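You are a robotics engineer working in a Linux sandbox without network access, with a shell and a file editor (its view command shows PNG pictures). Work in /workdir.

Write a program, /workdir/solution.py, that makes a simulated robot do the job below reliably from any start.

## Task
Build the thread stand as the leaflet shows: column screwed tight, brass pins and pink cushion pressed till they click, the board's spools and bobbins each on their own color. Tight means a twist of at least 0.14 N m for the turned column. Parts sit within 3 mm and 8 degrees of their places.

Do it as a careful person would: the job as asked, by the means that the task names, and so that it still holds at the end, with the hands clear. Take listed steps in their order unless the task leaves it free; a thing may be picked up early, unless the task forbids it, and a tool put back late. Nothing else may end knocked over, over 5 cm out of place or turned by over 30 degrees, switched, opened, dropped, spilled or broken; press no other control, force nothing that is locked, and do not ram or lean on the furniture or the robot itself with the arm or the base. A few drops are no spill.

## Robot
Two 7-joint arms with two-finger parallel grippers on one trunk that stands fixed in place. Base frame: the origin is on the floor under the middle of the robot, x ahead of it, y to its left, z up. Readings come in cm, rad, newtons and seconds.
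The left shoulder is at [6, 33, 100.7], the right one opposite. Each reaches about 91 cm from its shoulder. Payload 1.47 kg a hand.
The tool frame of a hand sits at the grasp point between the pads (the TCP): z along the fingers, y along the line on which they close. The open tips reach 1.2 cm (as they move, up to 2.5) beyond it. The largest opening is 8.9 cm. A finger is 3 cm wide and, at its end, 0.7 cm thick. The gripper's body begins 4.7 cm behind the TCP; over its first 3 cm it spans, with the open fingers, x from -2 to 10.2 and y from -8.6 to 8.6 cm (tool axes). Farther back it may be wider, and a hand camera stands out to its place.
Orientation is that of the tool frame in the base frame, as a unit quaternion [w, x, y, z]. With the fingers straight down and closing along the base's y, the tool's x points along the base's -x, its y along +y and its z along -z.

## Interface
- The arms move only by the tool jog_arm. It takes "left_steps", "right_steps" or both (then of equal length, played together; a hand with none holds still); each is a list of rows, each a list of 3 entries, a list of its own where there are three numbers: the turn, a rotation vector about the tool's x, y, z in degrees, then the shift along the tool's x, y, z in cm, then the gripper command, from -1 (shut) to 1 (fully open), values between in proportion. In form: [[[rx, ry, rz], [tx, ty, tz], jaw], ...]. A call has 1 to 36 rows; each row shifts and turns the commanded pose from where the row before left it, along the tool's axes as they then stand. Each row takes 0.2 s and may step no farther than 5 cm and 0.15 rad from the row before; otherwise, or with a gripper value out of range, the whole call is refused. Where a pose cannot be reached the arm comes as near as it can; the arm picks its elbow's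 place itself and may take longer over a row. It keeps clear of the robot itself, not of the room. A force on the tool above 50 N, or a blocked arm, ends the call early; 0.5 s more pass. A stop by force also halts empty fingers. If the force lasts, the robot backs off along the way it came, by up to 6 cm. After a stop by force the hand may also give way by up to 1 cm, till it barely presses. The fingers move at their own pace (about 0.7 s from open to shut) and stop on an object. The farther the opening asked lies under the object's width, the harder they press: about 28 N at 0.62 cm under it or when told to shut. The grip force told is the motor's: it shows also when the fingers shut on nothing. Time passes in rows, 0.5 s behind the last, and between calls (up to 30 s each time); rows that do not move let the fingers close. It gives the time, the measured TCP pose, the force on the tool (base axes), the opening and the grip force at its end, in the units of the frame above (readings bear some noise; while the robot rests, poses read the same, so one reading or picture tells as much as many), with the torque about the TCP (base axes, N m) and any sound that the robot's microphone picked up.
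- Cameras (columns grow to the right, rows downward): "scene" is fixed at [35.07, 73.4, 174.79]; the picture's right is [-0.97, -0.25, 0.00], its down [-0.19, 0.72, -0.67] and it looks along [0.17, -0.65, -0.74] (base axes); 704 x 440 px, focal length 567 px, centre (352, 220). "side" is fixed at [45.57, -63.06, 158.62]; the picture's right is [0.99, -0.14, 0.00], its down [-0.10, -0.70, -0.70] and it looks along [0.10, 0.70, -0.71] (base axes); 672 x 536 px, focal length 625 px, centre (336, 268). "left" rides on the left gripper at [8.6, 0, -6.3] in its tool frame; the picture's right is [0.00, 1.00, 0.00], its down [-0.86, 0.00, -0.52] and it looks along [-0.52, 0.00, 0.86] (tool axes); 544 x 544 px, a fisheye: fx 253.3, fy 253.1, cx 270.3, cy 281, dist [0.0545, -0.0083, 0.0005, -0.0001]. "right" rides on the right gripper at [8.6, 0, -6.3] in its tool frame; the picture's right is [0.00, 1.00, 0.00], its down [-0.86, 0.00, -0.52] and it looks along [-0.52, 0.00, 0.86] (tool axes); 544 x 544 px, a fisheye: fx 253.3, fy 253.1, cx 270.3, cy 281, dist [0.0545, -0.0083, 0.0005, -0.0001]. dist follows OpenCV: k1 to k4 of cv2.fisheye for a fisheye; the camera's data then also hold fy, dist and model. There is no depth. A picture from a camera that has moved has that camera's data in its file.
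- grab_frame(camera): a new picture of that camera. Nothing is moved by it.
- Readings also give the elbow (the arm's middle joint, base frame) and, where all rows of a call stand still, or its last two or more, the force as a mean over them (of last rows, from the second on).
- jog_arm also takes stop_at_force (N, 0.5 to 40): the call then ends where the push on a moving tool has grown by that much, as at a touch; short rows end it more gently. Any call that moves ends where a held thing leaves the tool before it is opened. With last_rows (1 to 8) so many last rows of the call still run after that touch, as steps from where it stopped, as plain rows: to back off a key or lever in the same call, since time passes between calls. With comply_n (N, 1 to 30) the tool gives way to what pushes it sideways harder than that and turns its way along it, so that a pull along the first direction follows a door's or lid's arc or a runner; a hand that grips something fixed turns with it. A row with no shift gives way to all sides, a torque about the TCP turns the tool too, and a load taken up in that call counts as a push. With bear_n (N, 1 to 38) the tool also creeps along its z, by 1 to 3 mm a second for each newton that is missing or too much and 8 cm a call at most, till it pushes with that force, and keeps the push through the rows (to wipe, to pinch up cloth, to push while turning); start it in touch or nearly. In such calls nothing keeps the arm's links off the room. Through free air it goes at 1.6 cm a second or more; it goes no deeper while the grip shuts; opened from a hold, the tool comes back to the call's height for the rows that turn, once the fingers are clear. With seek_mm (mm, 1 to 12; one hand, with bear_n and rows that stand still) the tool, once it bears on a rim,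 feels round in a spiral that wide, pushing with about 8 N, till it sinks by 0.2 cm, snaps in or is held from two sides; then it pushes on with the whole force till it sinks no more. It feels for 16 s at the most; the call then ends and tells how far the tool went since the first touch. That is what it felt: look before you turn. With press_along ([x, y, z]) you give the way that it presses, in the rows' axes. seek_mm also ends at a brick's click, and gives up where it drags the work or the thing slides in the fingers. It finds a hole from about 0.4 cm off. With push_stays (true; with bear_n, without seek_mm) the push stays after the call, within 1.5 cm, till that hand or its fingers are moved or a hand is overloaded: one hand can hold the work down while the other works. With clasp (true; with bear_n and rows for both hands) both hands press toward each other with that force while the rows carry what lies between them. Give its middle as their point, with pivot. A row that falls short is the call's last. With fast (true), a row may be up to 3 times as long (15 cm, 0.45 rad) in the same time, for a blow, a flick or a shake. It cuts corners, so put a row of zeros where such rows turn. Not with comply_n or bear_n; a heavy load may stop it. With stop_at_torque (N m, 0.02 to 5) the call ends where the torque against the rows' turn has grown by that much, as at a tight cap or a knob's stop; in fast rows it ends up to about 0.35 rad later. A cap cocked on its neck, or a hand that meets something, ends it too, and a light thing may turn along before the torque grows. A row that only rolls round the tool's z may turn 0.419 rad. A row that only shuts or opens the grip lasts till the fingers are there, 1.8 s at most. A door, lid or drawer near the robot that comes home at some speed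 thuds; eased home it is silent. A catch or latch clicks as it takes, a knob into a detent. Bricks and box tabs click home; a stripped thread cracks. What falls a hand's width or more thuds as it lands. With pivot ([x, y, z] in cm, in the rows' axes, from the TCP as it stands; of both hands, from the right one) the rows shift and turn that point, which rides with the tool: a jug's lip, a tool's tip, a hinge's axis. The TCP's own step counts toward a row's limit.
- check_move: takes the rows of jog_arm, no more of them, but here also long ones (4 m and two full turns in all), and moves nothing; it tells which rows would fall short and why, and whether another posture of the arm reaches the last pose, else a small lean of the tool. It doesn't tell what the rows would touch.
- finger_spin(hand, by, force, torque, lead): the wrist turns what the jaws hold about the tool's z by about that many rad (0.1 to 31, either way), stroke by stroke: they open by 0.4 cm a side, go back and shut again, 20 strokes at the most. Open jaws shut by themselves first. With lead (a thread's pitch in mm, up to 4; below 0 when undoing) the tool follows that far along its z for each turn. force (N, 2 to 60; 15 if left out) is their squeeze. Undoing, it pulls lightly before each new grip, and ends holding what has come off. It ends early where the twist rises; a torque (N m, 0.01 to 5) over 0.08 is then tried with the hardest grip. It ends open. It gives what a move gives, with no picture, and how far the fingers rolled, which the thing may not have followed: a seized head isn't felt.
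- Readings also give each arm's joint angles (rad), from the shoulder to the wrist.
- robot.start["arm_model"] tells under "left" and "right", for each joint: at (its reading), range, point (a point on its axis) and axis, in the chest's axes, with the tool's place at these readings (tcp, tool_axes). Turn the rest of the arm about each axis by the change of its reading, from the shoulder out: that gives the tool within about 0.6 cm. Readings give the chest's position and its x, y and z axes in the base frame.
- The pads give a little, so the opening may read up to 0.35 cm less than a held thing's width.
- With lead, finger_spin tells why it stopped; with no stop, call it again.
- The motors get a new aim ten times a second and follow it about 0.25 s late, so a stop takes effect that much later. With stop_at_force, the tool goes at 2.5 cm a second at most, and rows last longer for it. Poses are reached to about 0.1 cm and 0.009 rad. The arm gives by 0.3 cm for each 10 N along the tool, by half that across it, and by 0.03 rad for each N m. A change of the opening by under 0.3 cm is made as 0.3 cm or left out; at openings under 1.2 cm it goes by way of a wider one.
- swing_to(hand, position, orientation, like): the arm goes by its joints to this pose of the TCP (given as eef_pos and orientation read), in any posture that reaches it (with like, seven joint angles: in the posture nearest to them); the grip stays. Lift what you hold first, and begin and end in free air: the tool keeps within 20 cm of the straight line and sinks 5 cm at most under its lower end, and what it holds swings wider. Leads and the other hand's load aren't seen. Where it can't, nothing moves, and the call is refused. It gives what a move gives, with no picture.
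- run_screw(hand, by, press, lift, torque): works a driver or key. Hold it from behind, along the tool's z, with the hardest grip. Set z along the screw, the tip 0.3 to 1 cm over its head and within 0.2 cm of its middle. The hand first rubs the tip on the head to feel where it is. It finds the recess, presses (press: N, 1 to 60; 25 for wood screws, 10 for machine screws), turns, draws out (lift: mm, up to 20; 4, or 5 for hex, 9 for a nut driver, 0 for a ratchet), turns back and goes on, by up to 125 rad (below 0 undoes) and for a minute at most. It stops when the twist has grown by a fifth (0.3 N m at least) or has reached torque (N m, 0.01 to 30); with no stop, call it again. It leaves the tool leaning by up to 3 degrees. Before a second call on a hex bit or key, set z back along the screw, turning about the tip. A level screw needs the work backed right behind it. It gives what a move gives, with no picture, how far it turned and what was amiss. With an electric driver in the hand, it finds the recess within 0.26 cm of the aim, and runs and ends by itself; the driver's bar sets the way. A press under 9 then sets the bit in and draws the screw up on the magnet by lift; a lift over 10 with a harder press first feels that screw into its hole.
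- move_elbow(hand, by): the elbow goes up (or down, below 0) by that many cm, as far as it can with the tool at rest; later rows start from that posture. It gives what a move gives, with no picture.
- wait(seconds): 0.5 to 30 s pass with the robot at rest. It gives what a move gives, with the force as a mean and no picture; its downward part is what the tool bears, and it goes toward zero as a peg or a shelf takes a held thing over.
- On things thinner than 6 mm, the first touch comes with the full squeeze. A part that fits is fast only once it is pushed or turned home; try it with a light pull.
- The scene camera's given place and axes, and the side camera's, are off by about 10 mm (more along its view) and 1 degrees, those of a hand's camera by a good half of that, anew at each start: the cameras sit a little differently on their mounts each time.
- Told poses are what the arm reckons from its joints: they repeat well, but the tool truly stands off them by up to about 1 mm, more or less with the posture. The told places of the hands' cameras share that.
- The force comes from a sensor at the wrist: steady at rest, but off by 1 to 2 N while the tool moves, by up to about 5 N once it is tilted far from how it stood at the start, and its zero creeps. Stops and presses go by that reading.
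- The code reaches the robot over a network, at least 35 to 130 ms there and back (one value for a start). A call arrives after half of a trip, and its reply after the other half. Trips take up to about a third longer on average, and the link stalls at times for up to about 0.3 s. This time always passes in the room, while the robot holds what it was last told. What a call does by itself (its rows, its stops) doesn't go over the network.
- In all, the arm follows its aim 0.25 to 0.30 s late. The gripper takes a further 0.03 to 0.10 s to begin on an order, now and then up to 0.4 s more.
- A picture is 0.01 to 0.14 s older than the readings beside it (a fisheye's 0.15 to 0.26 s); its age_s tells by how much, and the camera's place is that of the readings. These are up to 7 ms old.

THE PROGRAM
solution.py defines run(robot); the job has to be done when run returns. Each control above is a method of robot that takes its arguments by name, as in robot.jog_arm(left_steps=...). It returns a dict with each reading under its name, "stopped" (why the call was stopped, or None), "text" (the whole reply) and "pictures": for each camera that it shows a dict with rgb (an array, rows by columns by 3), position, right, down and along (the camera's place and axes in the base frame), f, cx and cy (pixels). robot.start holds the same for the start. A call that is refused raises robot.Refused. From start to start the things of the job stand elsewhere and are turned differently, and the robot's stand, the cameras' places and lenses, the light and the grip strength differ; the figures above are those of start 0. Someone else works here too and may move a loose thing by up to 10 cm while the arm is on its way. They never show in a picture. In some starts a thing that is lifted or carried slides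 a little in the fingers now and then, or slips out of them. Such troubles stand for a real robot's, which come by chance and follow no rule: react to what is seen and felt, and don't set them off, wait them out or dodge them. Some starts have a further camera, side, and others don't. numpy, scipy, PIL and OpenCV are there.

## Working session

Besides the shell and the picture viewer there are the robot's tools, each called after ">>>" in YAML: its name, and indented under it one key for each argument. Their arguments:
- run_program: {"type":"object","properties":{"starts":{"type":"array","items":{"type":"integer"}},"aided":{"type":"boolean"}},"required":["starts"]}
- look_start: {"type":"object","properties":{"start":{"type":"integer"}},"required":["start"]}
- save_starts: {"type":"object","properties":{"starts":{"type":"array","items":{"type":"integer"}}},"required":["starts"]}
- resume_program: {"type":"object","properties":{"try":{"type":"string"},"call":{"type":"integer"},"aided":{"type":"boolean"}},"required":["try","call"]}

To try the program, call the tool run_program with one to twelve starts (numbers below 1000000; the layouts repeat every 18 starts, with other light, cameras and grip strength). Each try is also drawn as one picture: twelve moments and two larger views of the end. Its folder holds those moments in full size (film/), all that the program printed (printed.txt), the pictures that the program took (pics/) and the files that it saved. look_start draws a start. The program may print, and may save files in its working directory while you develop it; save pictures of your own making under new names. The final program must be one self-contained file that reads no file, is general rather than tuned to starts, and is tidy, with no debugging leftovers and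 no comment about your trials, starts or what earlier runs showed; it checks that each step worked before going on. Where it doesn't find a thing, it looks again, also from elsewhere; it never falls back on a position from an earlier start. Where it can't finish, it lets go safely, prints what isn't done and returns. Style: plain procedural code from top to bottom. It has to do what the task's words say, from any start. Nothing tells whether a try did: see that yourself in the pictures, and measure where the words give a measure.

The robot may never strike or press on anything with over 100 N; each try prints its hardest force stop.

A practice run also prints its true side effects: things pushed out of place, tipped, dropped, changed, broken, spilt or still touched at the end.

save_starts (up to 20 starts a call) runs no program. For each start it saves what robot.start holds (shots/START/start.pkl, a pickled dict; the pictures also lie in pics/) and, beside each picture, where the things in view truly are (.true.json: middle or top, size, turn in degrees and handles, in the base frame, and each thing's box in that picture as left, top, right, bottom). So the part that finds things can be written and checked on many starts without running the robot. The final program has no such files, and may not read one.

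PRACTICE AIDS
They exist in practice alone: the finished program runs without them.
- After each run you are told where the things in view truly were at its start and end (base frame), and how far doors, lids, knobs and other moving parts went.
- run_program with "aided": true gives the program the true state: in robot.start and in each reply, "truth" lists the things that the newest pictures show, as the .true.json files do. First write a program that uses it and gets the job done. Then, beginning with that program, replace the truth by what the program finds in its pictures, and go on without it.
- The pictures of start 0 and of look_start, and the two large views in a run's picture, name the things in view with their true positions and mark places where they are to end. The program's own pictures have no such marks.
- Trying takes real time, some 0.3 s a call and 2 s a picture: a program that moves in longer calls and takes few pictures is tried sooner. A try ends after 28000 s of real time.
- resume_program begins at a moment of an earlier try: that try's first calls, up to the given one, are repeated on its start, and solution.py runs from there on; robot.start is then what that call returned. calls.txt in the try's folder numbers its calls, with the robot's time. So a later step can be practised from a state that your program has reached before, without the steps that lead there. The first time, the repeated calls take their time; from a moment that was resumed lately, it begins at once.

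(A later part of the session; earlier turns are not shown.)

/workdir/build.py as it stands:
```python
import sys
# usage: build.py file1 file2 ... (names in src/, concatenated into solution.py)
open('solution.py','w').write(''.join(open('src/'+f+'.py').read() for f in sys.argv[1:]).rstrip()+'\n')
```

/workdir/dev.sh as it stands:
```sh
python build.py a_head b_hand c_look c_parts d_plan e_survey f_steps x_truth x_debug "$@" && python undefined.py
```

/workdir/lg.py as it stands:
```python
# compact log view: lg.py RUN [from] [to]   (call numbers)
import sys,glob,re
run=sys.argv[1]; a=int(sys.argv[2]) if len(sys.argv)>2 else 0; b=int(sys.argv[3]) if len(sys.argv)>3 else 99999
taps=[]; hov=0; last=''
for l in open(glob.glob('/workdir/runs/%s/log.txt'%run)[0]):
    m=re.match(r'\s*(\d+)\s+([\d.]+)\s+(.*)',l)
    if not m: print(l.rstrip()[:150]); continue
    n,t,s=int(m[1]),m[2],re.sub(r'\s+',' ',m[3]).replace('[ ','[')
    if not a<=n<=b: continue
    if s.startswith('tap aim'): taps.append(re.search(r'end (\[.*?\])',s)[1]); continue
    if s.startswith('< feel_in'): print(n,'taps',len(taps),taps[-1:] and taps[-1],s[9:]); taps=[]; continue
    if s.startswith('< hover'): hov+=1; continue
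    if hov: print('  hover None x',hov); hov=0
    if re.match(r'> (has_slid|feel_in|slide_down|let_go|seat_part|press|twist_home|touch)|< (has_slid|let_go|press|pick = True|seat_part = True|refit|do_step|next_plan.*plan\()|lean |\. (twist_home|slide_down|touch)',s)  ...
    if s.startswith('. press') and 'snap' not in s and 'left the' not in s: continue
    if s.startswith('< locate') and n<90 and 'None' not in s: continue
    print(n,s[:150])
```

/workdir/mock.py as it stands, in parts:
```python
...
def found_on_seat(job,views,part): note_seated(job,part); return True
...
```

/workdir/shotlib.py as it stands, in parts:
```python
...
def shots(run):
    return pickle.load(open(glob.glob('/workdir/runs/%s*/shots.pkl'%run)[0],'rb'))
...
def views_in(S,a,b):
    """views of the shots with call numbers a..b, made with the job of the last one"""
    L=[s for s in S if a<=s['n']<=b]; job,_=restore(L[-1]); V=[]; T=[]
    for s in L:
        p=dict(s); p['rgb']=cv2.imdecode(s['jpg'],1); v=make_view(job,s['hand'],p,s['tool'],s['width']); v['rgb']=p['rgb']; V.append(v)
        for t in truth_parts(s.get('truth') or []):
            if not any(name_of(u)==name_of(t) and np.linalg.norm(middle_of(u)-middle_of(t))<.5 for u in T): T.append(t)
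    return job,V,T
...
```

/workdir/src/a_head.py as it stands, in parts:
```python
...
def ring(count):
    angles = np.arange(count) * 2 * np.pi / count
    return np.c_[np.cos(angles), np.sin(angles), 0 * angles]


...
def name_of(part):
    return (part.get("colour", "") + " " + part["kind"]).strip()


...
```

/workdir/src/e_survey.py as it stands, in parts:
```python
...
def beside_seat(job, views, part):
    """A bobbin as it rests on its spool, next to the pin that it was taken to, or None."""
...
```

```bash
cd /workdir && cat > t1.py <<'E'
from shotlib import *
for run,a,b,name in (('023_start4',398,406,'green bobbin'),('023_start3',425,433,'green bobbin')):
    job,V,T=views_in(shots(run),a,b)
    p=[p for p in job['parts'] if name_of(p)==name][0]; true=p['seat']['foot'].copy(); p.pop('foot',None)
    for off in 1.3*ring(5):
        p['seat']=dict(p['seat'],foot=true+off); r=beside_seat(job,V,p); print(r and (round(r['quality'],2),r['foot']-true),found_on_seat(job,V,p))
E
export OMP_NUM_THREADS=1; (timeout 570 python t1.py > o1.txt 2>&1 &  timeout 570 python mock.py 2 0 1 2 3 4 5 6 7 8 9 10 12 13 14 15 16 17 > o2.txt 2>&1; wait); cat o1.txt;  grep -v -E "screwed|relay|^start|True, True, True, True, True, True.*failed 0" o2.txt | cut -c1-150; bash dev.sh
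```

```text
(np.float64(2.16), array([0.14, 0.04, 0.04])) False
(np.float64(2.13), array([0.11, 0.03, 0.06])) False
(np.float64(2.14), array([0.19, 0.08, 0.01])) False
(np.float64(1.6), array([ 0.13, -0.03,  0.02])) False
(np.float64(2.18), array([ 0.23,  0.07, -0.02])) False
(np.float64(2.2), array([ 0.01, -0.03,  0.01])) False
(np.float64(2.17), array([-0.01, -0.03,  0.02])) False
(np.float64(2.17), array([-0.01, -0.04,  0.02])) False
(np.float64(2.2), array([ 0.05, -0.05, -0.01])) False
(np.float64(2.21), array([-0.01, -0.03,  0.02])) False
   SEARCH ['blue bobbin']
   SEARCH ['blue bobbin']
   SEARCH ['blue bobbin']
   [True, True, True, False, True, True] calls 189 rows 1322 routes 53 failed 0 19 s, routes 7 s
```

>>> run_program:
  starts: [6,7,8,9,12,13,15,17,11,16]
  aided: true

```text
start 6: the program ran to its end; ended at 1276 s after 730 calls; force stops 0; side effects: none; picture: runs/024_start6/film.png
truly, at the start (base frame, cm): green wooden spool middle [69.8, 5.1, 88.9], turned -18.0 degrees; green plastic bobbin middle [63.2, 10.9, 87.5], turned -36.0 degrees; red wooden spool middle [70.7, 22.7, 88.9], turned 171.0 degrees; red plastic bobbin middle [52.5, -6.5, 86.6], turned -77.0 degrees; blue wooden spool middle [57.0, 10.0, 88.9], turned -22.0 degrees; blue plastic bobbin middle [52.8, 24.9, 86.6], turned 100.0 degrees; yellow wooden spool middle [63.0, 4.9, 88.9], turned 103.0 degrees; yellow plastic bobbin middle [55.0, 5.1, 87.5], turned -34.0 degrees; cushion collar middle [67.5, -35.0, 87.7], turned 61.0 degrees; turned column middle [62.1, -26.4, 88.3], turned -13.0 degrees; brass pin middle [58.2, -18.5, 90.7], turned -90.0 degrees; brass pin middle [58.2, -23.3, 90.7], turned -90.0 degrees; brass pin middle [58.2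, -28.1, 90.7], turned -90.0 degrees; brass pin middle [58.2, -32.9, 90.7], turned -90.0 degrees; pink cushion top middle [75.9, -38.6, 88.9], turned 48.0 degrees; thread stand base middle [64.0, -6.0, 88.5], turned -90.0 degrees
truly, at the end (base frame, cm): green wooden spool middle [68.0, -10.2, 90.9], turned 12.0 degrees; green plastic bobbin middle [68.0, -10.1, 93.5], turned -66.0 degrees; red wooden spool middle [60.0, -1.9, 90.9], turned 148.0 degrees; red plastic bobbin middle [59.9, -1.9, 93.5], turned 29.0 degrees; blue wooden spool middle [68.2, -2.0, 90.9], turned -52.0 degrees; blue plastic bobbin middle [68.2, -2.0, 93.5], turned -152.0 degrees; yellow wooden spool middle [59.9, -10.0, 90.9], turned 89.0 degrees; yellow plastic bobbin middle [59.8, -10.0, 93.5], turned -49.0 degrees; cushion collar middle [64.0, -5.9, 98.2], turned 97.0 degrees; turned column middle [64.0, -6.0, 94.0], turned 178.0 degrees; brass pin middle [68.2, -2.0, 91.5], turned -68.0 degrees; brass pin middle [60.0, -1.8, 91.5], turned -104.0 degrees; brass pin middle [59.8, -10.0, 91.5], turned -75.0 degrees; brass pin middle [68.0, -10.2, 91.5], turned -35.0 degrees; pink cushion top middle [64.0, -6.0, 100.0], turned 73.0 degrees
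The column is screwed in with 0.22 N m.
The thread stand is built.

start 7: the program ran to its end; ended at 960 s after 525 calls; force stops 0; side effects: none; picture: runs/024_start7/film.png
truly, at the start (base frame, cm): green wooden spool middle [60.9, 21.1, 88.9], turned 76.0 degrees; green plastic bobbin middle [51.3, 20.4, 87.5], turned -31.0 degrees; red wooden spool middle [55.0, 36.7, 88.9], turned -2.0 degrees; red plastic bobbin middle [49.3, 12.8, 87.5], turned 140.0 degrees; blue wooden spool middle [72.9, 37.5, 88.0], turned 97.0 degrees; blue plastic bobbin middle [59.5, 29.3, 87.5], turned -163.0 degrees; yellow wooden spool middle [46.5, 30.2, 87.5], turned -93.0 degrees; yellow plastic bobbin middle [64.4, 15.4, 87.5], turned 102.0 degrees; cushion collar middle [60.6, -17.4, 87.7], turned -162.0 degrees; turned column middle [46.9, -1.8, 87.7], turned 104.0 degrees; brass pin middle [53.2, -8.5, 90.7], turned -90.0 degrees; brass pin middle [53.2, -13.3, 90.7], turned -90.0 degrees; brass pin middle [53.2, -18.1, 90.7], turned -90.0 degrees; brass pin middle [53.2, -22.9, 90.7], turned -90.0 degrees; pink cushion top middle [52.0, -30.1, 88.6], turned 102.0 degrees; thread stand base middle [59.0, 4.0, 88.5], turned -90.0 degrees
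truly, at the end (base frame, cm): green wooden spool middle [63.1, -0.1, 90.9], turned 76.0 degrees; green plastic bobbin middle [63.0, -0.2, 93.5], turned -46.0 degrees; red wooden spool middle [55.1, 8.2, 90.9], turned -32.0 degrees; red plastic bobbin middle [55.0, 8.2, 93.5], turned 140.0 degrees; blue wooden spool middle [63.2, 8.1, 90.9], turned 96.0 degrees; blue plastic bobbin middle [63.1, 8.1, 93.5], turned -167.0 degrees; yellow wooden spool middle [54.9, 0.1, 90.9], turned 77.0 degrees; yellow plastic bobbin middle [54.9, 0.0, 93.5], turned 80.0 degrees; cushion collar middle [58.9, 4.0, 98.2], turned -139.0 degrees; turned column middle [59.0, 4.0, 94.0], turned 42.0 degrees; brass pin middle [63.1, 8.1, 91.5], turned -52.0 degrees; brass pin middle [63.0, -0.1, 91.5], turned -83.0 degrees; brass pin middle [54.8, 0.0, 91.5], turned -75.0 degrees; brass pin middle [55.0, 8.2, 91.5], turned -104.0 degrees; pink cushion top middle [59.0, 4.0, 100.0], turned 141.0 degrees
The column is screwed in with 0.23 N m.
The thread stand is built.

start 8: the program ran to its end; ended at 1011 s after 561 calls; force stops 0; side effects: none; picture: runs/024_start8/film.png
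truly, at the start (base frame, cm): green wooden spool middle [74.9, 30.1, 87.5], turned -104.0 degrees; green plastic bobbin middle [57.9, 11.6, 87.5], turned 79.0 degrees; red wooden spool middle [45.9, 30.6, 87.5], turned -84.0 degrees; red plastic bobbin middle [67.6, 29.5, 87.5], turned -30.0 degrees; blue wooden spool middle [55.2, 30.3, 88.9], turned -99.0 degrees; blue plastic bobbin middle [59.6, 28.3, 87.5], turned 167.0 degrees; yellow wooden spool middle [57.5, 20.0, 88.9], turned -47.0 degrees; yellow plastic bobbin middle [48.4, 21.1, 87.0], turned 26.0 degrees; cushion collar middle [48.0, -32.1, 87.4], turned 6.0 degrees; turned column middle [65.2, -15.2, 88.3], turned -173.0 degrees; brass pin middle [53.2, -13.5, 90.7], turned -90.0 degrees; brass pin middle [53.2, -18.3, 90.7], turned -90.0 degrees; brass pin middle [53.2, -23.1, 90.7], turned -90.0 degrees; brass pin middle [53.2, -27.9, 90.7], turned -90.0 degrees; pink cushion top middle [61.3, -33.4, 88.9], turned -118.0 degrees; thread stand base middle [59.0, -1.0, 88.5], turned -90.0 degrees
truly, at the end (base frame, cm): green wooden spool middle [63.1, -5.1, 90.9], turned -154.0 degrees; green plastic bobbin middle [63.0, -5.2, 93.5], turned 51.0 degrees; red wooden spool middle [55.0, 3.2, 90.9], turned -176.0 degrees; red plastic bobbin middle [55.0, 3.2, 93.5], turned -58.0 degrees; blue wooden spool middle [63.3, 3.0, 90.9], turned -85.0 degrees; blue plastic bobbin middle [63.2, 3.0, 93.5], turned 143.0 degrees; yellow wooden spool middle [54.8, -5.1, 90.9], turned -58.0 degrees; yellow plastic bobbin middle [54.7, -5.0, 93.5], turned 30.0 degrees; cushion collar middle [59.0, -0.9, 98.2], turned 33.0 degrees; turned column middle [59.0, -1.0, 94.0], turned 172.0 degrees; brass pin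 middle [63.2, 3.0, 91.5], turned -45.0 degrees; brass pin middle [63.0, -5.2, 91.5], turned -105.0 degrees; brass pin middle [55.0, 3.2, 91.5], turned -105.0 degrees; brass pin middle [54.8, -5.0, 91.5], turned -67.0 degrees; pink cushion top middle [59.0, -1.0, 100.0], turned -88.0 degrees
The column is screwed in with 0.22 N m.
The thread stand is built.

start 9: the program ran to its end; ended at 886 s after 474 calls; force stops 0; side effects: none; picture: runs/024_start9/film.png
truly, at the start (base frame, cm): green wooden spool middle [78.0, 35.1, 88.4], turned -132.0 degrees; green plastic bobbin middle [53.4, 12.5, 87.1], turned -44.0 degrees; red wooden spool middle [55.6, 29.7, 88.9], turned 151.0 degrees; red plastic bobbin middle [60.5, 22.7, 87.5], turned 70.0 degrees; blue wooden spool middle [63.5, 14.9, 88.9], turned -117.0 degrees; blue plastic bobbin middle [56.0, 19.2, 87.5], turned -118.0 degrees; yellow wooden spool middle [61.4, 33.2, 88.9], turned -126.0 degrees; yellow plastic bobbin middle [78.2, 30.1, 86.6], turned -107.0 degrees; cushion collar middle [64.4, -8.5, 87.7], turned -165.0 degrees; turned column middle [75.1, -24.5, 88.3], turned -13.0 degrees; brass pin middle [58.2, -8.5, 90.7], turned -90.0 degrees; brass pin middle [58.2, -13.3, 90.7], turned -90.0 degrees; brass pin middle [58.2, -18.1, 90.7], turned -90.0 degrees; brass pin middle [58.2, -22.9, 90.7], turned -90.0 degrees; pink cushion top middle [67.0, -16.4, 88.9], turned 108.0 degrees; thread stand base middle [64.0, 4.0, 88.5], turned -90.0 degrees
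truly, at the end (base frame, cm): green wooden spool middle [68.1, -0.2, 90.9], turned -86.0 degrees; green plastic bobbin middle [68.0, -0.2, 93.5], turned 73.0 degrees; red wooden spool middle [60.0, 8.2, 90.9], turned 128.0 degrees; red plastic bobbin middle [60.0, 8.2, 93.5], turned 55.0 degrees; blue wooden spool middle [68.2, 8.1, 90.9], turned -139.0 degrees; blue plastic bobbin middle [68.1, 8.0, 93.5], turned -126.0 degrees; yellow wooden spool middle [59.9, 0.1, 90.9], turned -111.0 degrees; yellow plastic bobbin middle [59.9, 0.0, 93.5], turned -130.0 degrees; cushion collar middle [64.0, 4.0, 98.2], turned -158.0 degrees; turned column middle [64.0, 4.0, 94.0], turned 89.0 degrees; brass pin middle [60.0, 8.2, 91.5], turned -75.0 degrees; brass pin middle [68.0, -0.2, 91.5], turned -90.0 degrees; brass pin middle [68.2, 8.0, 91.5], turned -112.0 degrees; brass pin middle [59.8, 0.0, 91.5], turned -68.0 degrees; pink cushion top middle [64.0, 4.0, 100.0], turned 124.0 degrees
The column is screwed in with 0.21 N m.
The thread stand is built.

start 12: the program ran to its end; ended at 910 s after 492 calls; force stops 0; side effects: none; picture: runs/024_start12/film.png
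truly, at the start (base frame, cm): green wooden spool middle [65.8, 33.9, 88.4], turned 104.0 degrees; green plastic bobbin middle [50.2, 20.0, 87.5], turned -70.0 degrees; red wooden spool middle [70.0, 26.2, 88.9], turned -41.0 degrees; red plastic bobbin middle [61.8, 8.4, 87.5], turned -48.0 degrees; blue wooden spool middle [49.2, 35.5, 87.5], turned 168.0 degrees; blue plastic bobbin middle [62.2, 20.7, 87.5], turned -48.0 degrees; yellow wooden spool middle [61.4, 14.2, 88.9], turned -81.0 degrees; yellow plastic bobbin middle [66.6, 15.0, 87.5], turned -89.0 degrees; cushion collar middle [48.0, -25.6, 87.4], turned -100.0 degrees; turned column middle [56.4, -29.3, 88.3], turned -7.0 degrees; brass pin middle [53.2, -13.5, 90.7], turned -90.0 degrees; brass pin middle [53.2, -18.3, 90.7], turned -90.0 degrees; brass pin middle [53.2, -23.1, 90.7], turned -90.0 degrees; brass pin middle [53.2, -27.9, 90.7], turned -90.0 degrees; pink cushion top middle [65.6, -26.6, 88.9], turned -66.0 degrees; thread stand base middle [59.0, -1.0, 88.5], turned -90.0 degrees
truly, at the end (base frame, cm): green wooden spool middle [63.0, -5.1, 90.9], turned 38.0 degrees; green plastic bobbin middle [63.1, -5.2, 93.5], turned -91.0 degrees; red wooden spool middle [55.1, 3.2, 90.9], turned -64.0 degrees; red plastic bobbin middle [55.0, 3.1, 93.5], turned -108.0 degrees; blue wooden spool middle [63.1, 3.2, 90.9], turned -86.0 degrees; blue plastic bobbin middle [63.1, 3.0, 93.5], turned -70.0 degrees; yellow wooden spool middle [54.8, -5.0, 90.9], turned -52.0 degrees; yellow plastic bobbin middle [54.9, -5.0, 93.5], turned -78.0 degrees; cushion collar middle [59.0, -1.0, 98.2], turned -81.0 degrees; turned column middle [59.0, -1.0, 94.0], turned 89.0 degrees; brass pin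 middle [63.2, 3.0, 91.5], turned -45.0 degrees; brass pin middle [63.0, -5.2, 91.5], turned -105.0 degrees; brass pin middle [55.0, 3.2, 91.5], turned -105.0 degrees; brass pin middle [54.8, -5.0, 91.5], turned -67.0 degrees; pink cushion top middle [59.0, -1.0, 100.0], turned -36.0 degrees
The column is screwed in with 0.22 N m.
The thread stand is built.

start 13: the program ran to its end; ended at 1037 s after 575 calls; force stops 0; side effects: none; picture: runs/024_start13/film.png
truly, at the start (base frame, cm): green wooden spool middle [80.0, 28.9, 87.5], turned 73.0 degrees; green plastic bobbin middle [61.2, 16.5, 87.5], turned 49.0 degrees; red wooden spool middle [52.4, 15.3, 88.4], turned -178.0 degrees; red plastic bobbin middle [66.3, 17.3, 87.5], turned 109.0 degrees; blue wooden spool middle [69.2, 34.9, 88.9], turned 89.0 degrees; blue plastic bobbin middle [70.9, 15.4, 87.5], turned -78.0 degrees; yellow wooden spool middle [54.6, 35.8, 88.9], turned -40.0 degrees; yellow plastic bobbin middle [67.1, 30.4, 87.5], turned 80.0 degrees; cushion collar middle [56.3, -28.0, 87.7], turned 77.0 degrees; turned column middle [61.8, -10.4, 88.3], turned -11.0 degrees; brass pin middle [58.2, -8.5, 90.7], turned -90.0 degrees; brass pin middle [58.2, -13.3, 90.7], turned -90.0 degrees; brass pin middle [58.2, -18.1, 90.7], turned -90.0 degrees; brass pin middle [58.2, -22.9, 90.7], turned -90.0 degrees; pink cushion top middle [73.9, -22.7, 88.9], turned -94.0 degrees; thread stand base middle [64.0, 4.0, 88.5], turned -90.0 degrees
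truly, at the end (base frame, cm): green wooden spool middle [68.1, 0.0, 90.9], turned 28.0 degrees; green plastic bobbin middle [68.1, -0.1, 93.5], turned 37.0 degrees; red wooden spool middle [59.9, 8.2, 90.9], turned -178.0 degrees; red plastic bobbin middle [60.0, 8.2, 93.5], turned 101.0 degrees; blue wooden spool middle [68.2, 8.0, 90.9], turned -8.0 degrees; blue plastic bobbin middle [68.1, 8.1, 93.5], turned -60.0 degrees; yellow wooden spool middle [59.9, 0.1, 90.9], turned -22.0 degrees; yellow plastic bobbin middle [59.8, 0.0, 93.5], turned 56.0 degrees; cushion collar middle [64.0, 4.0, 98.2], turned 84.0 degrees; turned column middle [64.0, 4.0, 94.0], turned 141.0 degrees; brass pin middle [60.0, 8.2, 91.5], turned -75.0 degrees; brass pin middle [68.0, -0.1, 91.5], turned -83.0 degrees; brass pin middle [68.2, 8.1, 91.5], turned -112.0 degrees; brass pin middle [59.8, 0.0, 91.5], turned -68.0 degrees; pink cushion top middle [64.0, 4.0, 100.0], turned -71.0 degrees
The column is screwed in with 0.21 N m.
The thread stand is built.

start 15: the program ran to its end; ended at 909 s after 509 calls; force stops 0; side effects: none; picture: runs/024_start15/film.png
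truly, at the start (base frame, cm): green wooden spool middle [52.2, 34.2, 88.9], turned -26.0 degrees; green plastic bobbin middle [51.3, 21.8, 87.5], turned 120.0 degrees; red wooden spool middle [54.7, 41.4, 88.9], turned -154.0 degrees; red plastic bobbin middle [68.0, 39.9, 87.5], turned -54.0 degrees; blue wooden spool middle [66.4, 24.7, 88.9], turned -26.0 degrees; blue plastic bobbin middle [47.4, 12.7, 86.6], turned -11.0 degrees; yellow wooden spool middle [58.5, 32.1, 88.9], turned 172.0 degrees; yellow plastic bobbin middle [72.7, 34.9, 86.6], turned -29.0 degrees; cushion collar middle [65.0, -4.2, 87.7], turned 18.0 degrees; turned column middle [68.5, -27.0, 87.4], turned 88.0 degrees; brass pin middle [53.2, -3.5, 90.7], turned -90.0 degrees; brass pin middle [53.2, -8.3, 90.7], turned -90.0 degrees; brass pin middle [53.2, -13.1, 90.7], turned -90.0 degrees; brass pin middle [53.2, -17.9, 90.7], turned -90.0 degrees; pink cushion top middle [67.3, -17.6, 88.9], turned -166.0 degrees; thread stand base middle [59.0, 9.0, 88.5], turned -90.0 degrees
truly, at the end (base frame, cm): green wooden spool middle [63.1, 4.8, 90.9], turned -56.0 degrees; green plastic bobbin middle [63.0, 4.8, 93.5], turned 105.0 degrees; red wooden spool middle [54.9, 13.1, 90.9], turned 175.0 degrees; red plastic bobbin middle [55.0, 13.1, 93.5], turned -84.0 degrees; blue wooden spool middle [63.1, 13.0, 90.9], turned -107.0 degrees; blue plastic bobbin middle [63.2, 13.1, 93.5], turned 65.0 degrees; yellow wooden spool middle [54.8, 5.0, 90.9], turned -172.0 degrees; yellow plastic bobbin middle [54.8, 4.9, 93.5], turned -52.0 degrees; cushion collar middle [59.0, 9.0, 98.2], turned 33.0 degrees; turned column middle [59.0, 9.0, 94.0], turned -105.0 degrees; brass pin middle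 [63.1, 4.8, 91.5], turned -74.0 degrees; brass pin middle [63.2, 13.0, 91.5], turned -45.0 degrees; brass pin middle [55.0, 13.1, 91.5], turned -68.0 degrees; brass pin middle [54.9, 4.9, 91.5], turned -66.0 degrees; pink cushion top middle [59.0, 9.0, 100.0], turned -144.0 degrees
The column is screwed in with 0.22 N m.
The thread stand is built.

start 17: the program ran to its end; ended at 951 s after 519 calls; force stops 0; side effects: none; picture: runs/024_start17/film.png
truly, at the start (base frame, cm): green wooden spool middle [49.4, 21.7, 88.9], turned 48.0 degrees; green plastic bobbin middle [60.3, 16.5, 87.5], turned -157.0 degrees; red wooden spool middle [73.7, 24.5, 88.0], turned 45.0 degrees; red plastic bobbin middle [47.5, -14.2, 86.9], turned 86.0 degrees; blue wooden spool middle [64.9, 29.0, 88.9], turned -25.0 degrees; blue plastic bobbin middle [73.5, 30.6, 86.6], turned 18.0 degrees; yellow wooden spool middle [45.9, 2.7, 87.5], turned -90.0 degrees; yellow plastic bobbin middle [60.5, 23.7, 87.5], turned 80.0 degrees; cushion collar middle [48.0, -21.5, 87.4], turned -1.0 degrees; turned column middle [64.4, 11.2, 88.3], turned -22.0 degrees; brass pin middle [53.2, -13.5, 90.7], turned -90.0 degrees; brass pin middle [53.2, -18.3, 90.7], turned -90.0 degrees; brass pin middle [53.2, -23.1, 90.7], turned -90.0 degrees; brass pin middle [53.2, -27.9, 90.7], turned -90.0 degrees; pink cushion top middle [60.5, -23.8, 88.9], turned 43.0 degrees; thread stand base middle [59.0, -1.0, 88.5], turned -90.0 degrees
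truly, at the end (base frame, cm): green wooden spool middle [63.2, -5.1, 90.9], turned 89.0 degrees; green plastic bobbin middle [63.2, -5.1, 93.5], turned -172.0 degrees; red wooden spool middle [55.1, 3.1, 90.9], turned 23.0 degrees; red plastic bobbin middle [55.0, 3.0, 93.5], turned 150.0 degrees; blue wooden spool middle [63.2, 3.0, 90.9], turned -9.0 degrees; blue plastic bobbin middle [63.2, 3.1, 93.5], turned -10.0 degrees; yellow wooden spool middle [54.9, -5.2, 90.9], turned 105.0 degrees; yellow plastic bobbin middle [55.0, -5.1, 93.5], turned 73.0 degrees; cushion collar middle [59.1, -1.0, 98.2], turned 14.0 degrees; turned column middle [59.0, -1.0, 94.0], turned 25.0 degrees; brass pin middle [54.9, -5.1, 91.5], turned -82.0 degrees; brass pin middle [63.2, 3.1, 91.5], turned -75.0 degrees; brass pin middle [63.1, -5.1, 91.5], turned -105.0 degrees; brass pin middle [55.0, 3.1, 91.6], turned -90.0 degrees; pink cushion top middle [59.0, -1.0, 100.0], turned 66.0 degrees
The column is screwed in with 0.21 N m.
The thread stand is built.

start 11: the program ran to its end; ended at 1467 s after 825 calls; force stops 0; side effects: none; picture: runs/024_start11/film.png
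truly, at the start (base frame, cm): green wooden spool middle [54.8, 40.9, 88.9], turned 70.0 degrees; green plastic bobbin middle [53.1, 35.9, 86.6], turned 18.0 degrees; red wooden spool middle [64.5, 32.6, 88.9], turned -54.0 degrees; red plastic bobbin middle [63.4, 41.2, 87.5], turned 76.0 degrees; blue wooden spool middle [55.0, 25.0, 88.9], turned -46.0 degrees; blue plastic bobbin middle [69.8, 26.5, 87.5], turned -57.0 degrees; yellow wooden spool middle [78.0, 37.5, 88.4], turned -87.0 degrees; yellow plastic bobbin middle [66.9, 21.2, 87.5], turned 5.0 degrees; cushion collar middle [65.7, -16.0, 87.7], turned -139.0 degrees; turned column middle [52.5, -1.9, 87.8], turned -44.0 degrees; brass pin middle [58.2, -3.5, 90.7], turned -90.0 degrees; brass pin middle [58.2, -8.3, 90.7], turned -90.0 degrees; brass pin middle [58.2, -13.1, 90.7], turned -90.0 degrees; brass pin middle [58.2, -17.9, 90.7], turned -90.0 degrees; pink cushion top middle [52.5, -22.5, 88.5], turned 7.0 degrees; thread stand base middle [64.0, 9.0, 88.5], turned -90.0 degrees
truly, at the end (base frame, cm): green wooden spool middle [67.9, 4.9, 90.9], turned 176.0 degrees; green plastic bobbin middle [68.0, 4.9, 93.5], turned 118.0 degrees; red wooden spool middle [60.0, 13.1, 90.9], turned -78.0 degrees; red plastic bobbin middle [60.0, 13.2, 93.5], turned 25.0 degrees; blue wooden spool middle [68.3, 13.0, 90.9], turned -20.0 degrees; blue plastic bobbin middle [68.2, 13.0, 93.5], turned -72.0 degrees; yellow wooden spool middle [59.9, 4.9, 90.9], turned -111.0 degrees; yellow plastic bobbin middle [59.9, 5.0, 93.5], turned -2.0 degrees; cushion collar middle [64.0, 9.0, 98.2], turned -117.0 degrees; turned column middle [64.0, 9.0, 94.0], turned 71.0 degrees; brass pin middle [68.2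, 13.1, 91.5], turned -67.0 degrees; brass pin middle [60.0, 13.2, 91.5], turned -67.0 degrees; brass pin middle [59.9, 5.0, 91.6], turned -31.0 degrees; brass pin middle [68.0, 4.9, 91.5], turned -83.0 degrees; pink cushion top middle [64.0, 9.0, 100.0], turned 37.0 degrees
The column is screwed in with 0.21 N m.
The thread stand is built.

start 16: the program ran to its end; ended at 1116 s after 632 calls; force stops 0; side effects: none; picture: runs/024_start16/film.png
truly, at the start (base frame, cm): green wooden spool middle [68.3, 13.0, 88.9], turned 172.0 degrees; green plastic bobbin middle [73.7, 18.1, 87.5], turned -162.0 degrees; red wooden spool middle [54.4, 24.7, 88.9], turned 126.0 degrees; red plastic bobbin middle [67.0, -17.2, 87.5], turned 146.0 degrees; blue wooden spool middle [66.4, 18.2, 88.9], turned 92.0 degrees; blue plastic bobbin middle [65.7, 6.3, 87.5], turned -135.0 degrees; yellow wooden spool middle [59.7, 13.1, 88.9], turned -133.0 degrees; yellow plastic bobbin middle [72.5, 22.4, 87.5], turned 144.0 degrees; cushion collar middle [67.2, -27.6, 87.7], turned 1.0 degrees; turned column middle [61.5, -20.0, 88.3], turned -170.0 degrees; brass pin middle [58.2, -18.5, 90.7], turned -90.0 degrees; brass pin middle [58.2, -23.3, 90.7], turned -90.0 degrees; brass pin middle [58.2, -28.1, 90.7], turned -90.0 degrees; brass pin middle [58.2, -32.9, 90.7], turned -90.0 degrees; pink cushion top middle [64.8, -37.3, 88.9], turned 5.0 degrees; thread stand base middle [64.0, -6.0, 88.5], turned -90.0 degrees
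truly, at the end (base frame, cm): green wooden spool middle [68.1, -10.0, 90.9], turned 161.0 degrees; green plastic bobbin middle [68.1, -10.0, 93.5], turned 176.0 degrees; red wooden spool middle [60.1, -1.8, 90.9], turned 105.0 degrees; red plastic bobbin middle [60.0, -1.8, 93.5], turned 171.0 degrees; blue wooden spool middle [68.2, -2.1, 90.9], turned 40.0 degrees; blue plastic bobbin middle [68.2, -2.0, 93.5], turned -124.0 degrees; yellow wooden spool middle [59.9, -9.9, 90.9], turned -149.0 degrees; yellow plastic bobbin middle [59.8, -10.0, 93.5], turned 122.0 degrees; cushion collar middle [64.0, -5.9, 98.2], turned 24.0 degrees; turned column middle [64.0, -6.0, 94.0], turned 171.0 degrees; brass pin middle [68.2, -2.0, 91.5], turned -60.0 degrees; brass pin middle [68.1, -10.1, 91.5], turned -38.0 degrees; brass pin middle [60.0, -1.8, 91.5], turned -108.0 degrees; brass pin middle [59.8, -10.0, 91.5], turned 151.0 degrees; pink cushion top middle [64.0, -6.0, 100.0], turned 35.0 degrees
The column is screwed in with 0.23 N m.
The thread stand is built.
```

```bash
cd /workdir; for s in 6 7 8 9 11 12 13 15 16 17; do echo == $s $(tail -1 runs/024_start$s/log.txt) snaps $(grep -c snap runs/024_start$s/log.txt); grep -E "> unwind|False|left the tool|SLID|> search|click_home|SHORT|thud|crack" runs/024_start$s/log.txt | grep -v -E "has_slid|on seat .* 1 False" | sed 's/  */ /g' | cut -c1-125 | head -12; done
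```

```text
== 6 730 1276.5 end; real 2460 s snaps 5
 108 189.9 > unwind right
 169 329.9 > unwind right
 212 409.3 . pick [ 58.01 -32.87 97.46] F [-0.2 0.1 0.4] T [-0.01 -0.04 0. ] w 0.0 22.6 the held thing left the tool; the com
 212 411.3 < pick = False
 212 411.3 > search 
 470 856.9 > unwind right
 692 1209.5 < feel_in = False
== 7 525 959.5 end; real 1706 s snaps 5
 116 207.7 > unwind right
 244 466.6 < pick = False
 244 466.6 > search 
 341 636.9 > unwind left
== 8 561 1010.3 end; real 1792 s snaps 5
 160 299.2 > unwind right
 328 603.0 < pick = False
 328 603.0 > search 
 387 706.0 > unwind left
 416 767.6 on seat green spool 3 False true-est [0.15 0.06 0.14] tilt 180
 416 767.6 > search 
 418 774.3 > unwind left
== 9 474 886.1 end; real 1638 s snaps 5
== 11 825 1467.2 end; real 2402 s snaps 5
 10 23.9 > unwind left
 247 414.1 < feel_in = False
 254 425.6 > unwind left
 399 713.9 . travel [64.79 -0.11 98.83] F [ 0.1 0.7 -0.7] T [-0.11 -0.03 -0.01] w 0.0 22.7 the held thing left the tool; the 
 399 717.7 < travel left [59.91 13.27 98.34] = False
 399 717.7 > search 
 416 739.8 on seat pin 3 False true-est [ 8.13 -0.2 0. ] tilt 1
 469 837.2 . pick [61.95 19.52 92.2 ] F [ 0.6 0.5 -1. ] T [-0.07 0.06 -0.01] w 0.0 22.6 the held thing left the tool; the com
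 469 838.8 < pick = False
 469 838.8 > search 
 503 882.7 . travel [65.06 26.97 92.2 ] F [ 0.6 0.7 -1. ] T [-0.09 0.08 0. ] w 0.0 20.1 the held thing left the tool; the com
 503 885.4 < travel left [65.11 27. 92.23] = False
== 12 492 910.2 end; real 1602 s snaps 5
 379 723.1 . travel [59.85 12.66 93.45] F [-0.6 0.2 0. ] T [-0.04 -0.08 -0.02] w 0.0 22.0 the held thing left the tool; the c
 379 726.0 < travel left [ 54.13 -5.13 100.68] = False
 379 726.0 > search 
 394 740.1 on seat yellow bobbin 3 False true-est [ 8.87 19.04 -6.02] tilt 0
== 13 575 1036.9 end; real 1932 s snaps 5
 385 740.7 on seat green spool 3 False true-est [ 0.06 0.07 -0.05] tilt 180
 385 740.7 > search 
 450 838.4 on seat green bobbin 3 False true-est [ 0.06 0.17 -0.05] tilt 0
 450 838.4 > search 
== 15 509 909.2 end; real 1660 s snaps 5
 94 156.3 hold [-4.7 -0. 7.16] [ 0.72 0. -0.69] SLID [ 0.11 0.81 -0.06] 13.7 true-est [-0.03 -0.62 -0.01] tilt 3
 97 159.5 hold [-5.83 0. 6.06] [ 0.84 -0. -0.55] SLID [-0.09 -0.66 -0.14] 10.2 true-est [0.06 0.05 0.27] tilt 11
 109 181.5 > unwind right
 281 508.2 > unwind left
 400 735.2 on seat yellow bobbin 3 False true-est [-0.02 -0.03 0.01] tilt 0
 400 735.2 > search 
== 16 632 1115.8 end; real 2086 s snaps 5
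 100 163.8 < pick = False
 100 163.8 > search 
 111 174.4 > unwind right
 157 250.0 > unwind right
 220 393.7 > unwind right
 239 429.8 . travel [ 68.76 -16.38 98.22] F [ 0. 0. -0.5] T [ 0.01 -0.01 0.01] w 0.0 20.2 the held thing left the tool; the c
 239 433.1 < travel right [68.06 -2.05 98.41] = False
 239 433.1 > search 
 254 446.4 on seat pin 4 False true-est [ -0.91 -14.54 -4.36] tilt 90
 325 570.4 . travel [ 58.88 -19.24 97.93] F [0.2 0. 0. ] T [0.02 0.02 0.01] w 0.0 22.7 the held thing left the tool; the comm
 325 572.1 < travel right [59.98 -1.77 98.54] = False
 325 572.1 > search 
== 17 519 950.9 end; real 1596 s snaps 5
 366 692.5 > unwind right
```

```bash
cd /workdir && python lg.py 024_start6 205 730 | grep -v -E "seen_again.*->.*m0|^[0-9]+ (hold|> pick|< seat_part|< look_closer|< search|joints|> unwind|< unwind|< slide_down|on seat .* True|taps [1-4] )" | cut -c1-150 | head -50; echo; grep -A75 "^ *5[67][0-9] .*> feel_in" runs/024_start6/log.txt | grep "tap aim" | sed 's/  */ /g' | cut -c1-110 | awk 'NR%4==1' | head -20
```

```text
212 . pick [58.01 -32.87 97.46] F [-0.2 0.1 0.4] T [-0.01 -0.04 0. ] w 0.0 22.6 the held thing left the tool; the commanded pose is now the 
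212 < pick = False
212 > search 
227 < locate [5] pin = pin [-5.65 -26.95 1.89] [0.06 0. 1. ] m0.44 c0.38
227 > look_closer [5] pin [-5.65 -26.95 1.89] [0.06 0. 1. ] m0.44 c0.38
236 < locate [8] pin [-5.65 -26.95 1.89] [0.06 0. 1. ] m0.44 c0.38 = pin [-5.69 -26.91 1.44] [0.07 0.01 1. ] m0.49 c0.51
247 longer -0.3695543483234047
301 taps 28 [-0.05 -0.14 0.88]  = True
307 . press [67.95 -10.43 94.27] F [-0.3 0.5 9.6] T [0.01 -0.01 0. ] w 0.47 26.0 snap 
322 longer 0.02684524163349522
330 . press [60.08 -1.81 94.94] F [0. -0.8 8.8] T [-0.06 -0.02 0.02] w 0.47 26.4 snap 
345 longer -0.021295646324475115
353 . press [59.93 -9.97 94.88] F [1.6 0.5 8.3] T [-0.05 -0.17 0.01] w 0.47 26.0 snap 
438 on seat red spool 1 False true-est [0.02 -0.07 0.01] tilt 0
526 on seat blue bobbin 1 False true-est [0.02 -0.04 0.01] tilt 0
692 taps 60 [-0.54 0.04 1.19]  = False
693 > set_down right [14]
696 . set_down [63.83 7.53 90.93] F [-0.3 -0.3 0.6] T [0.04 -0.11 0. ] w 4.65 27.1 the force on the tool changed by as much as was asked; the c
699 < set_down = None
719 . press [63.91 -6.05 101.91] F [-2.8 -1.1 19.1] T [0.02 0.08 0. ] w 4.67 28.2 snap 
730 end; real 2460 s

 574 1038.6 tap aim [0. 0. 3.83] end [ 0.04 -0.04 1.07] F [1. 0.17 1.13] 
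 582 1050.6 tap aim [0. 0.15 1.37] end [-0.04 0.19 1.22] F [-0.3 -0.03 0.53] 
 590 1062.3 tap aim [0.28 0.1 1.52] end [0.27 0.12 1.22] F [-0.3 -0.23 0.83] 
 598 1074.1 tap aim [0.1 0.18 1.54] end [0.1 0.13 1.22] F [-0.3 0.17 0.83] 
 606 1085.5 tap aim [ 0.3 -0.07 1.52] end [ 0.27 -0.03 1.21] F [-0.3 -0.03 0.83] 
 614 1097.1 tap aim [-0.05 0.1 1.51] end [-0.05 0.1 1.21] F [-0.3 0.07 0.73] 
 622 1108.5 tap aim [0.38 0.25 1.51] end [0.37 0.23 1.22] F [-0.3 0.07 0.63] 
 630 1120.3 tap aim [-0.35 -0.25 1.51] end [-0.39 -0.32 1.21] F [-0.2 0.17 1.03] 
 638 1131.8 tap aim [-0.25 0.05 1.51] end [-0.26 0.08 1.21] F [-0.4 -0.13 1.33] 
 646 1143.1 tap aim [ 0.35 -0.15 1.53] end [ 0.42 -0.18 1.21] F [ 0. -0.03 1.33] 
 654 1154.7 tap aim [ 0.02 -0.12 1.51] end [ 0.06 -0.08 0.98] F [ 0.4 0.67 -0.37] 
 662 1166.3 tap aim [0.3 0.35 1.52] end [0.25 0.4 1.2 ] F [ 0. -0.23 1.43] 
 670 1177.8 tap aim [0.02 0.2 1.52] end [0.04 0.19 1.22] F [-0.6 -0.33 1.53] 
 678 1189.4 tap aim [-0.15 -0.17 1.53] end [-0.1 -0.15 1.23] F [-0.2 -0.43 1.03] 
 686 1200.8 tap aim [0.42 0.38 1.52] end [0.38 0.38 1.21] F [-0.4 -0.53 1.13] 
```

```bash
cd /workdir && python lg.py 024_start11 110 640 | grep -v -E "^[0-9]+ (< seat_part|< look_closer|< search|joints|> unwind|< unwind|< slide_down|on seat .* True)" | cut -c1-150 | head -80
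```

```text
116 < locate [30] yellow bobbin [2.8 12.2 -1.4] [-0. -0. 1.] m0.38 c0.67 = yellow bobbin [2.77 12.23 -1.4 ] [-0. -0. 1.] m0.36 c0.49
116 > pick plan(left column 3.7 w2.55+1.3 slant 59 lean 38 roll -88 final)
120 seen_again column [-11.45 -11.07 -1.06] [-0.6 -0.79 -0.14] -> [-0.05 -0.02 -0. ] m0.40 c0.68 true-est [0.06 0.1 -0.03] tilt 99
127 hold [-5.52 0. 5.02] [0.87 -0. -0.49] true-est [0.11 -0.17 -0.03] tilt 1
247 taps 60 [-0.36 -0.18 1.37]  = False
248 > set_down left [12]
251 . set_down [64.99 -2.99 94.23] F [0.1 0.2 -0.2] T [-0.17 -0.08 0.03] w 2.51 28.2 the force on the tool changed by as much as was asked; the c
254 seen_again column [1.5 -13.5 3.1] [0. 0. 1.] m0.40 c0.68 -> [0.08 -0.23 0. ] m0.43 c0.93 true-est [-0.1 0.06 0. ] tilt 0
254 < set_down = None
254 > pick plan(right column 6.4 w2.55+1.3 slant 14 lean 15 roll 4 final)
263 seen_again column [1.58 -13.73 3.1 ] [-0.01 0. 1. ] -> [-0.01 0.04 0. ] m0.60 c1.00 true-est [-0.09 0.02 -0. ] tilt 0
271 hold [-1.87 0. 7.78] [0.26 0. -0.97] true-est [0.04 -0.01 0.01] tilt 1
273 taps 1 [-0.02 0.07 0.54]  = True
279 > screw_tight column [0. 0. 5.4] [0. 0. 1.]
284 seen_again column [0. 0. 5.4] [0. 0. 1.] -> [-0.06 -0.01 -0. ] m0.62 c0.27 true-est [0.03 0.02 0. ] tilt 0
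314 . screw_tight [63.95 8.98 96.87] F [-1.1 1.5 -0.7] T [-0.06 -0.03 -0.15] w 2.51 17.3 the torque grew by the amount asked; the commanded pose is n
326 < twist_home = 0.21
339 < screw_tight = True
339 > pick plan(left pin 6.8 w0.50+1.3 slant 0 lean 0 roll 4 final)
343 seen_again pin [-5.71 -12.58 1.8 ] [-0. -0. 1.] -> [-0.06 0.09 0. ] m0.43 c0.12 true-est [0.05 -0.05 0. ] tilt 0
351 longer 0.021493190610982538
353 taps 2 [-0.03 0.05 0.86]  = True
359 . press [68.33 13.01 94.86] F [0.2 1. 7.2] T [-0.1 -0.09 0. ] w 0.47 26.5 snap 
364 > pick plan(left pin 6.7 w0.50+1.3 slant 14 lean 15 roll 0 final)
367 seen_again pin [-5.54 -26.94 1.8 ] [-0. 0. 1.] -> [0.05 -0.01 -0. ] m0.46 c0.62 true-est [-0.11 0.01 0. ] tilt 0
374 longer -0.01057329937339091
376 taps 2 [-0. 0.02 0.86]  = True
383 . press [67.82 5. 94.7 ] F [-0.4 1. 8.9] T [-0.03 -0.05 0. ] w 0.47 25.9 snap 
389 > pick plan(left pin 6.7 w0.50+1.3 slant 14 lean 14 roll -3 final)
392 seen_again pin [-5.55 -22.14 1.8 ] [-0. -0. 1.] -> [0.05 -0.03 -0. ] m0.45 c0.56 true-est [-0.14 0.04 0. ] tilt 0
399 . travel [64.79 -0.11 98.83] F [0.1 0.7 -0.7] T [-0.11 -0.03 -0.01] w 0.0 22.7 the held thing left the tool; the commanded pose is now the 
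399 < travel left [59.91 13.27 98.34] = False
  hover None x 1
399 > search 
416 on seat pin 3 False true-est [8.13 -0.2 0. ] tilt 1
416 < locate [5] pin = pin [2.32 -10.35 -1.75] [-0.66 -0.75 0. ] m0.67 c0.79
416 > pick plan(left pin 6.7 w0.50+1.3 slant 14 lean 15 roll -6 final)
421 seen_again pin [-5.65 -17.34 1.8 ] [-0. 0. 1.] -> [0.08 0.06 -0. ] m0.46 c0.51 true-est [-0.11 -0.06 0. ] tilt 0
429 longer -3.5565702773965313e-06
435 taps 4 [-0.07 -0.03 0.84]  = True
441 . press [59.76 13.25 94.65] F [-0.1 0.5 7.6] T [-0.12 0. -0.02] w 0.47 26.4 snap 
447 > pick plan(left pin 2.3 w0.50+1.3 slant 90 lean 0 roll -99 RELAY)
450 seen_again pin [2.32 -10.35 -1.75] [-0.66 -0.75 0. ] -> [0.07 -0. -0. ] m0.61 c0.92 true-est [-0.13 -0.02 -0.05] tilt 90
452 . reach_around [64.74 -3.28 89.45] F [-0.1 0.4 0. ] T [-0.05 -0.03 0. ] w 1.8 0.0 the force on the tool changed by as much as was asked; the c
454 > set_down left [1]
457 . set_down [62.03 19.53 89.44] F [0.1 0.6 -0.1] T [-0.09 -0.01 0. ] w 0.47 26.4 the force on the tool changed by as much as was asked; the c
460 seen_again pin [-4.5 10.5 -1.75] [1. -0. -0.] m0.61 c0.92 -> [-0.06 0.04 -0. ] m0.53 c0.90 true-est [0.13 0.03 -0.05] tilt 90
460 < set_down = None
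460 > pick plan(left pin 2.8 w0.50+1.3 slant 90 lean 0 roll 13 final)
463 seen_again pin [-4.56 10.54 -1.75] [1. -0. 0.] -> [0.01 0.02 -0. ] m0.55 c0.92 true-est [0.12 0.01 -0.05] tilt 90
467 . reach_around [61.99 19.5 89.43] F [0.4 1.1 0.1] T [-0.06 -0.02 0.01] w 1.8 0.1 the force on the tool changed by as much as was asked; the c
469 . pick [61.95 19.52 92.2 ] F [0.6 0.5 -1. ] T [-0.07 0.06 -0.01] w 0.0 22.6 the held thing left the tool; the commanded pose is now the 
469 < pick = False
469 > search 
484 < locate [5] pin = pin [-4.3 10.57 -1.75] [1. -0.02 -0. ] m0.36 c0.59
484 > look_closer [5] pin [-4.3 10.57 -1.75] [1. -0.02 -0. ] m0.36 c0.59
493 < locate [8] pin [-4.3 10.57 -1.75] [1. -0.02 -0. ] m0.36 c0.59 = pin [-4.24 10.51 -1.75] [1. -0.01 0. ] m0.43 c0.75
493 > pick plan(left pin 2.3 w0.50+1.3 slant 90 lean 0 roll 12 RELAY)
497 seen_again pin [-4.24 10.51 -1.75] [1. -0.01 0. ] -> [-0.09 0.02 0. ] m0.55 c0.92 true-est [0. 0.04 -0.05] tilt 90
499 . reach_around [62.22 19.52 89.44] F [0.5 0.5 -0.8] T [-0.06 0.06 0.01] w 1.83 0.0 the force on the tool changed by as much as was asked; the c
501 > set_down left [1]
503 . travel [65.06 26.97 92.2 ] F [0.6 0.7 -1. ] T [-0.09 0.08 0. ] w 0.0 20.1 the held thing left the tool; the commanded pose is now the 
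503 < travel left [65.11 27. 92.23] = False
  hover None x 1
503 < set_down = None
503 > search 
518 < locate [5] pin = pin [-1.31 18.05 -1.75] [1. -0.01 -0. ] m0.37 c0.63
518 > look_closer [5] pin [-1.31 18.05 -1.75] [1. -0.01 -0. ] m0.37 c0.63
527 < locate [8] pin [-1.31 18.05 -1.75] [1. -0.01 -0. ] m0.37 c0.63 = pin [-1.22 18.04 -1.75] [1. -0.01 0. ] m0.43 c0.74
527 > pick plan(left pin 2.8 w0.50+1.3 slant 90 lean 0 roll 5 final)
531 seen_again pin [-1.22 18.04 -1.75] [1. -0.01 0. ] -> [0.08 0.02 -0. ] m0.52 c0.75 true-est [-0.25 0.05 -0.04] tilt 90
533 . reach_around [65.41 26.99 89.42] F [0.1 0.8 0.2] T [-0.12 0.02 0.01] w 1.77 0.0 the force on the tool changed by as much as was asked; the c
539 longer 0.2869606868905805
541 taps 2 [0.03 0.03 0.72]  = True
554 > set_down left [12]
  hover None x 6
557 . set_down [59.27 20.65 89.41] F [0.5 0.4 -0.3] T [-0.07 0.03 0.01] w 0.47 25.7 the force on the tool changed by as much as was asked; the c
560 seen_again pin [-3. 13.5 -1.75] [0.71 0.71 -0. ] m0.52 c0.75 -> [0.13 0.01 -0. ] m0.56 c0.88 true-est [-0.18 -0.02 -0.05] tilt 90
560 < set_down = None
560 > pick plan(left pin 2.7 w0.50+1.3 slant 90 lean 0 roll 53 final)
```

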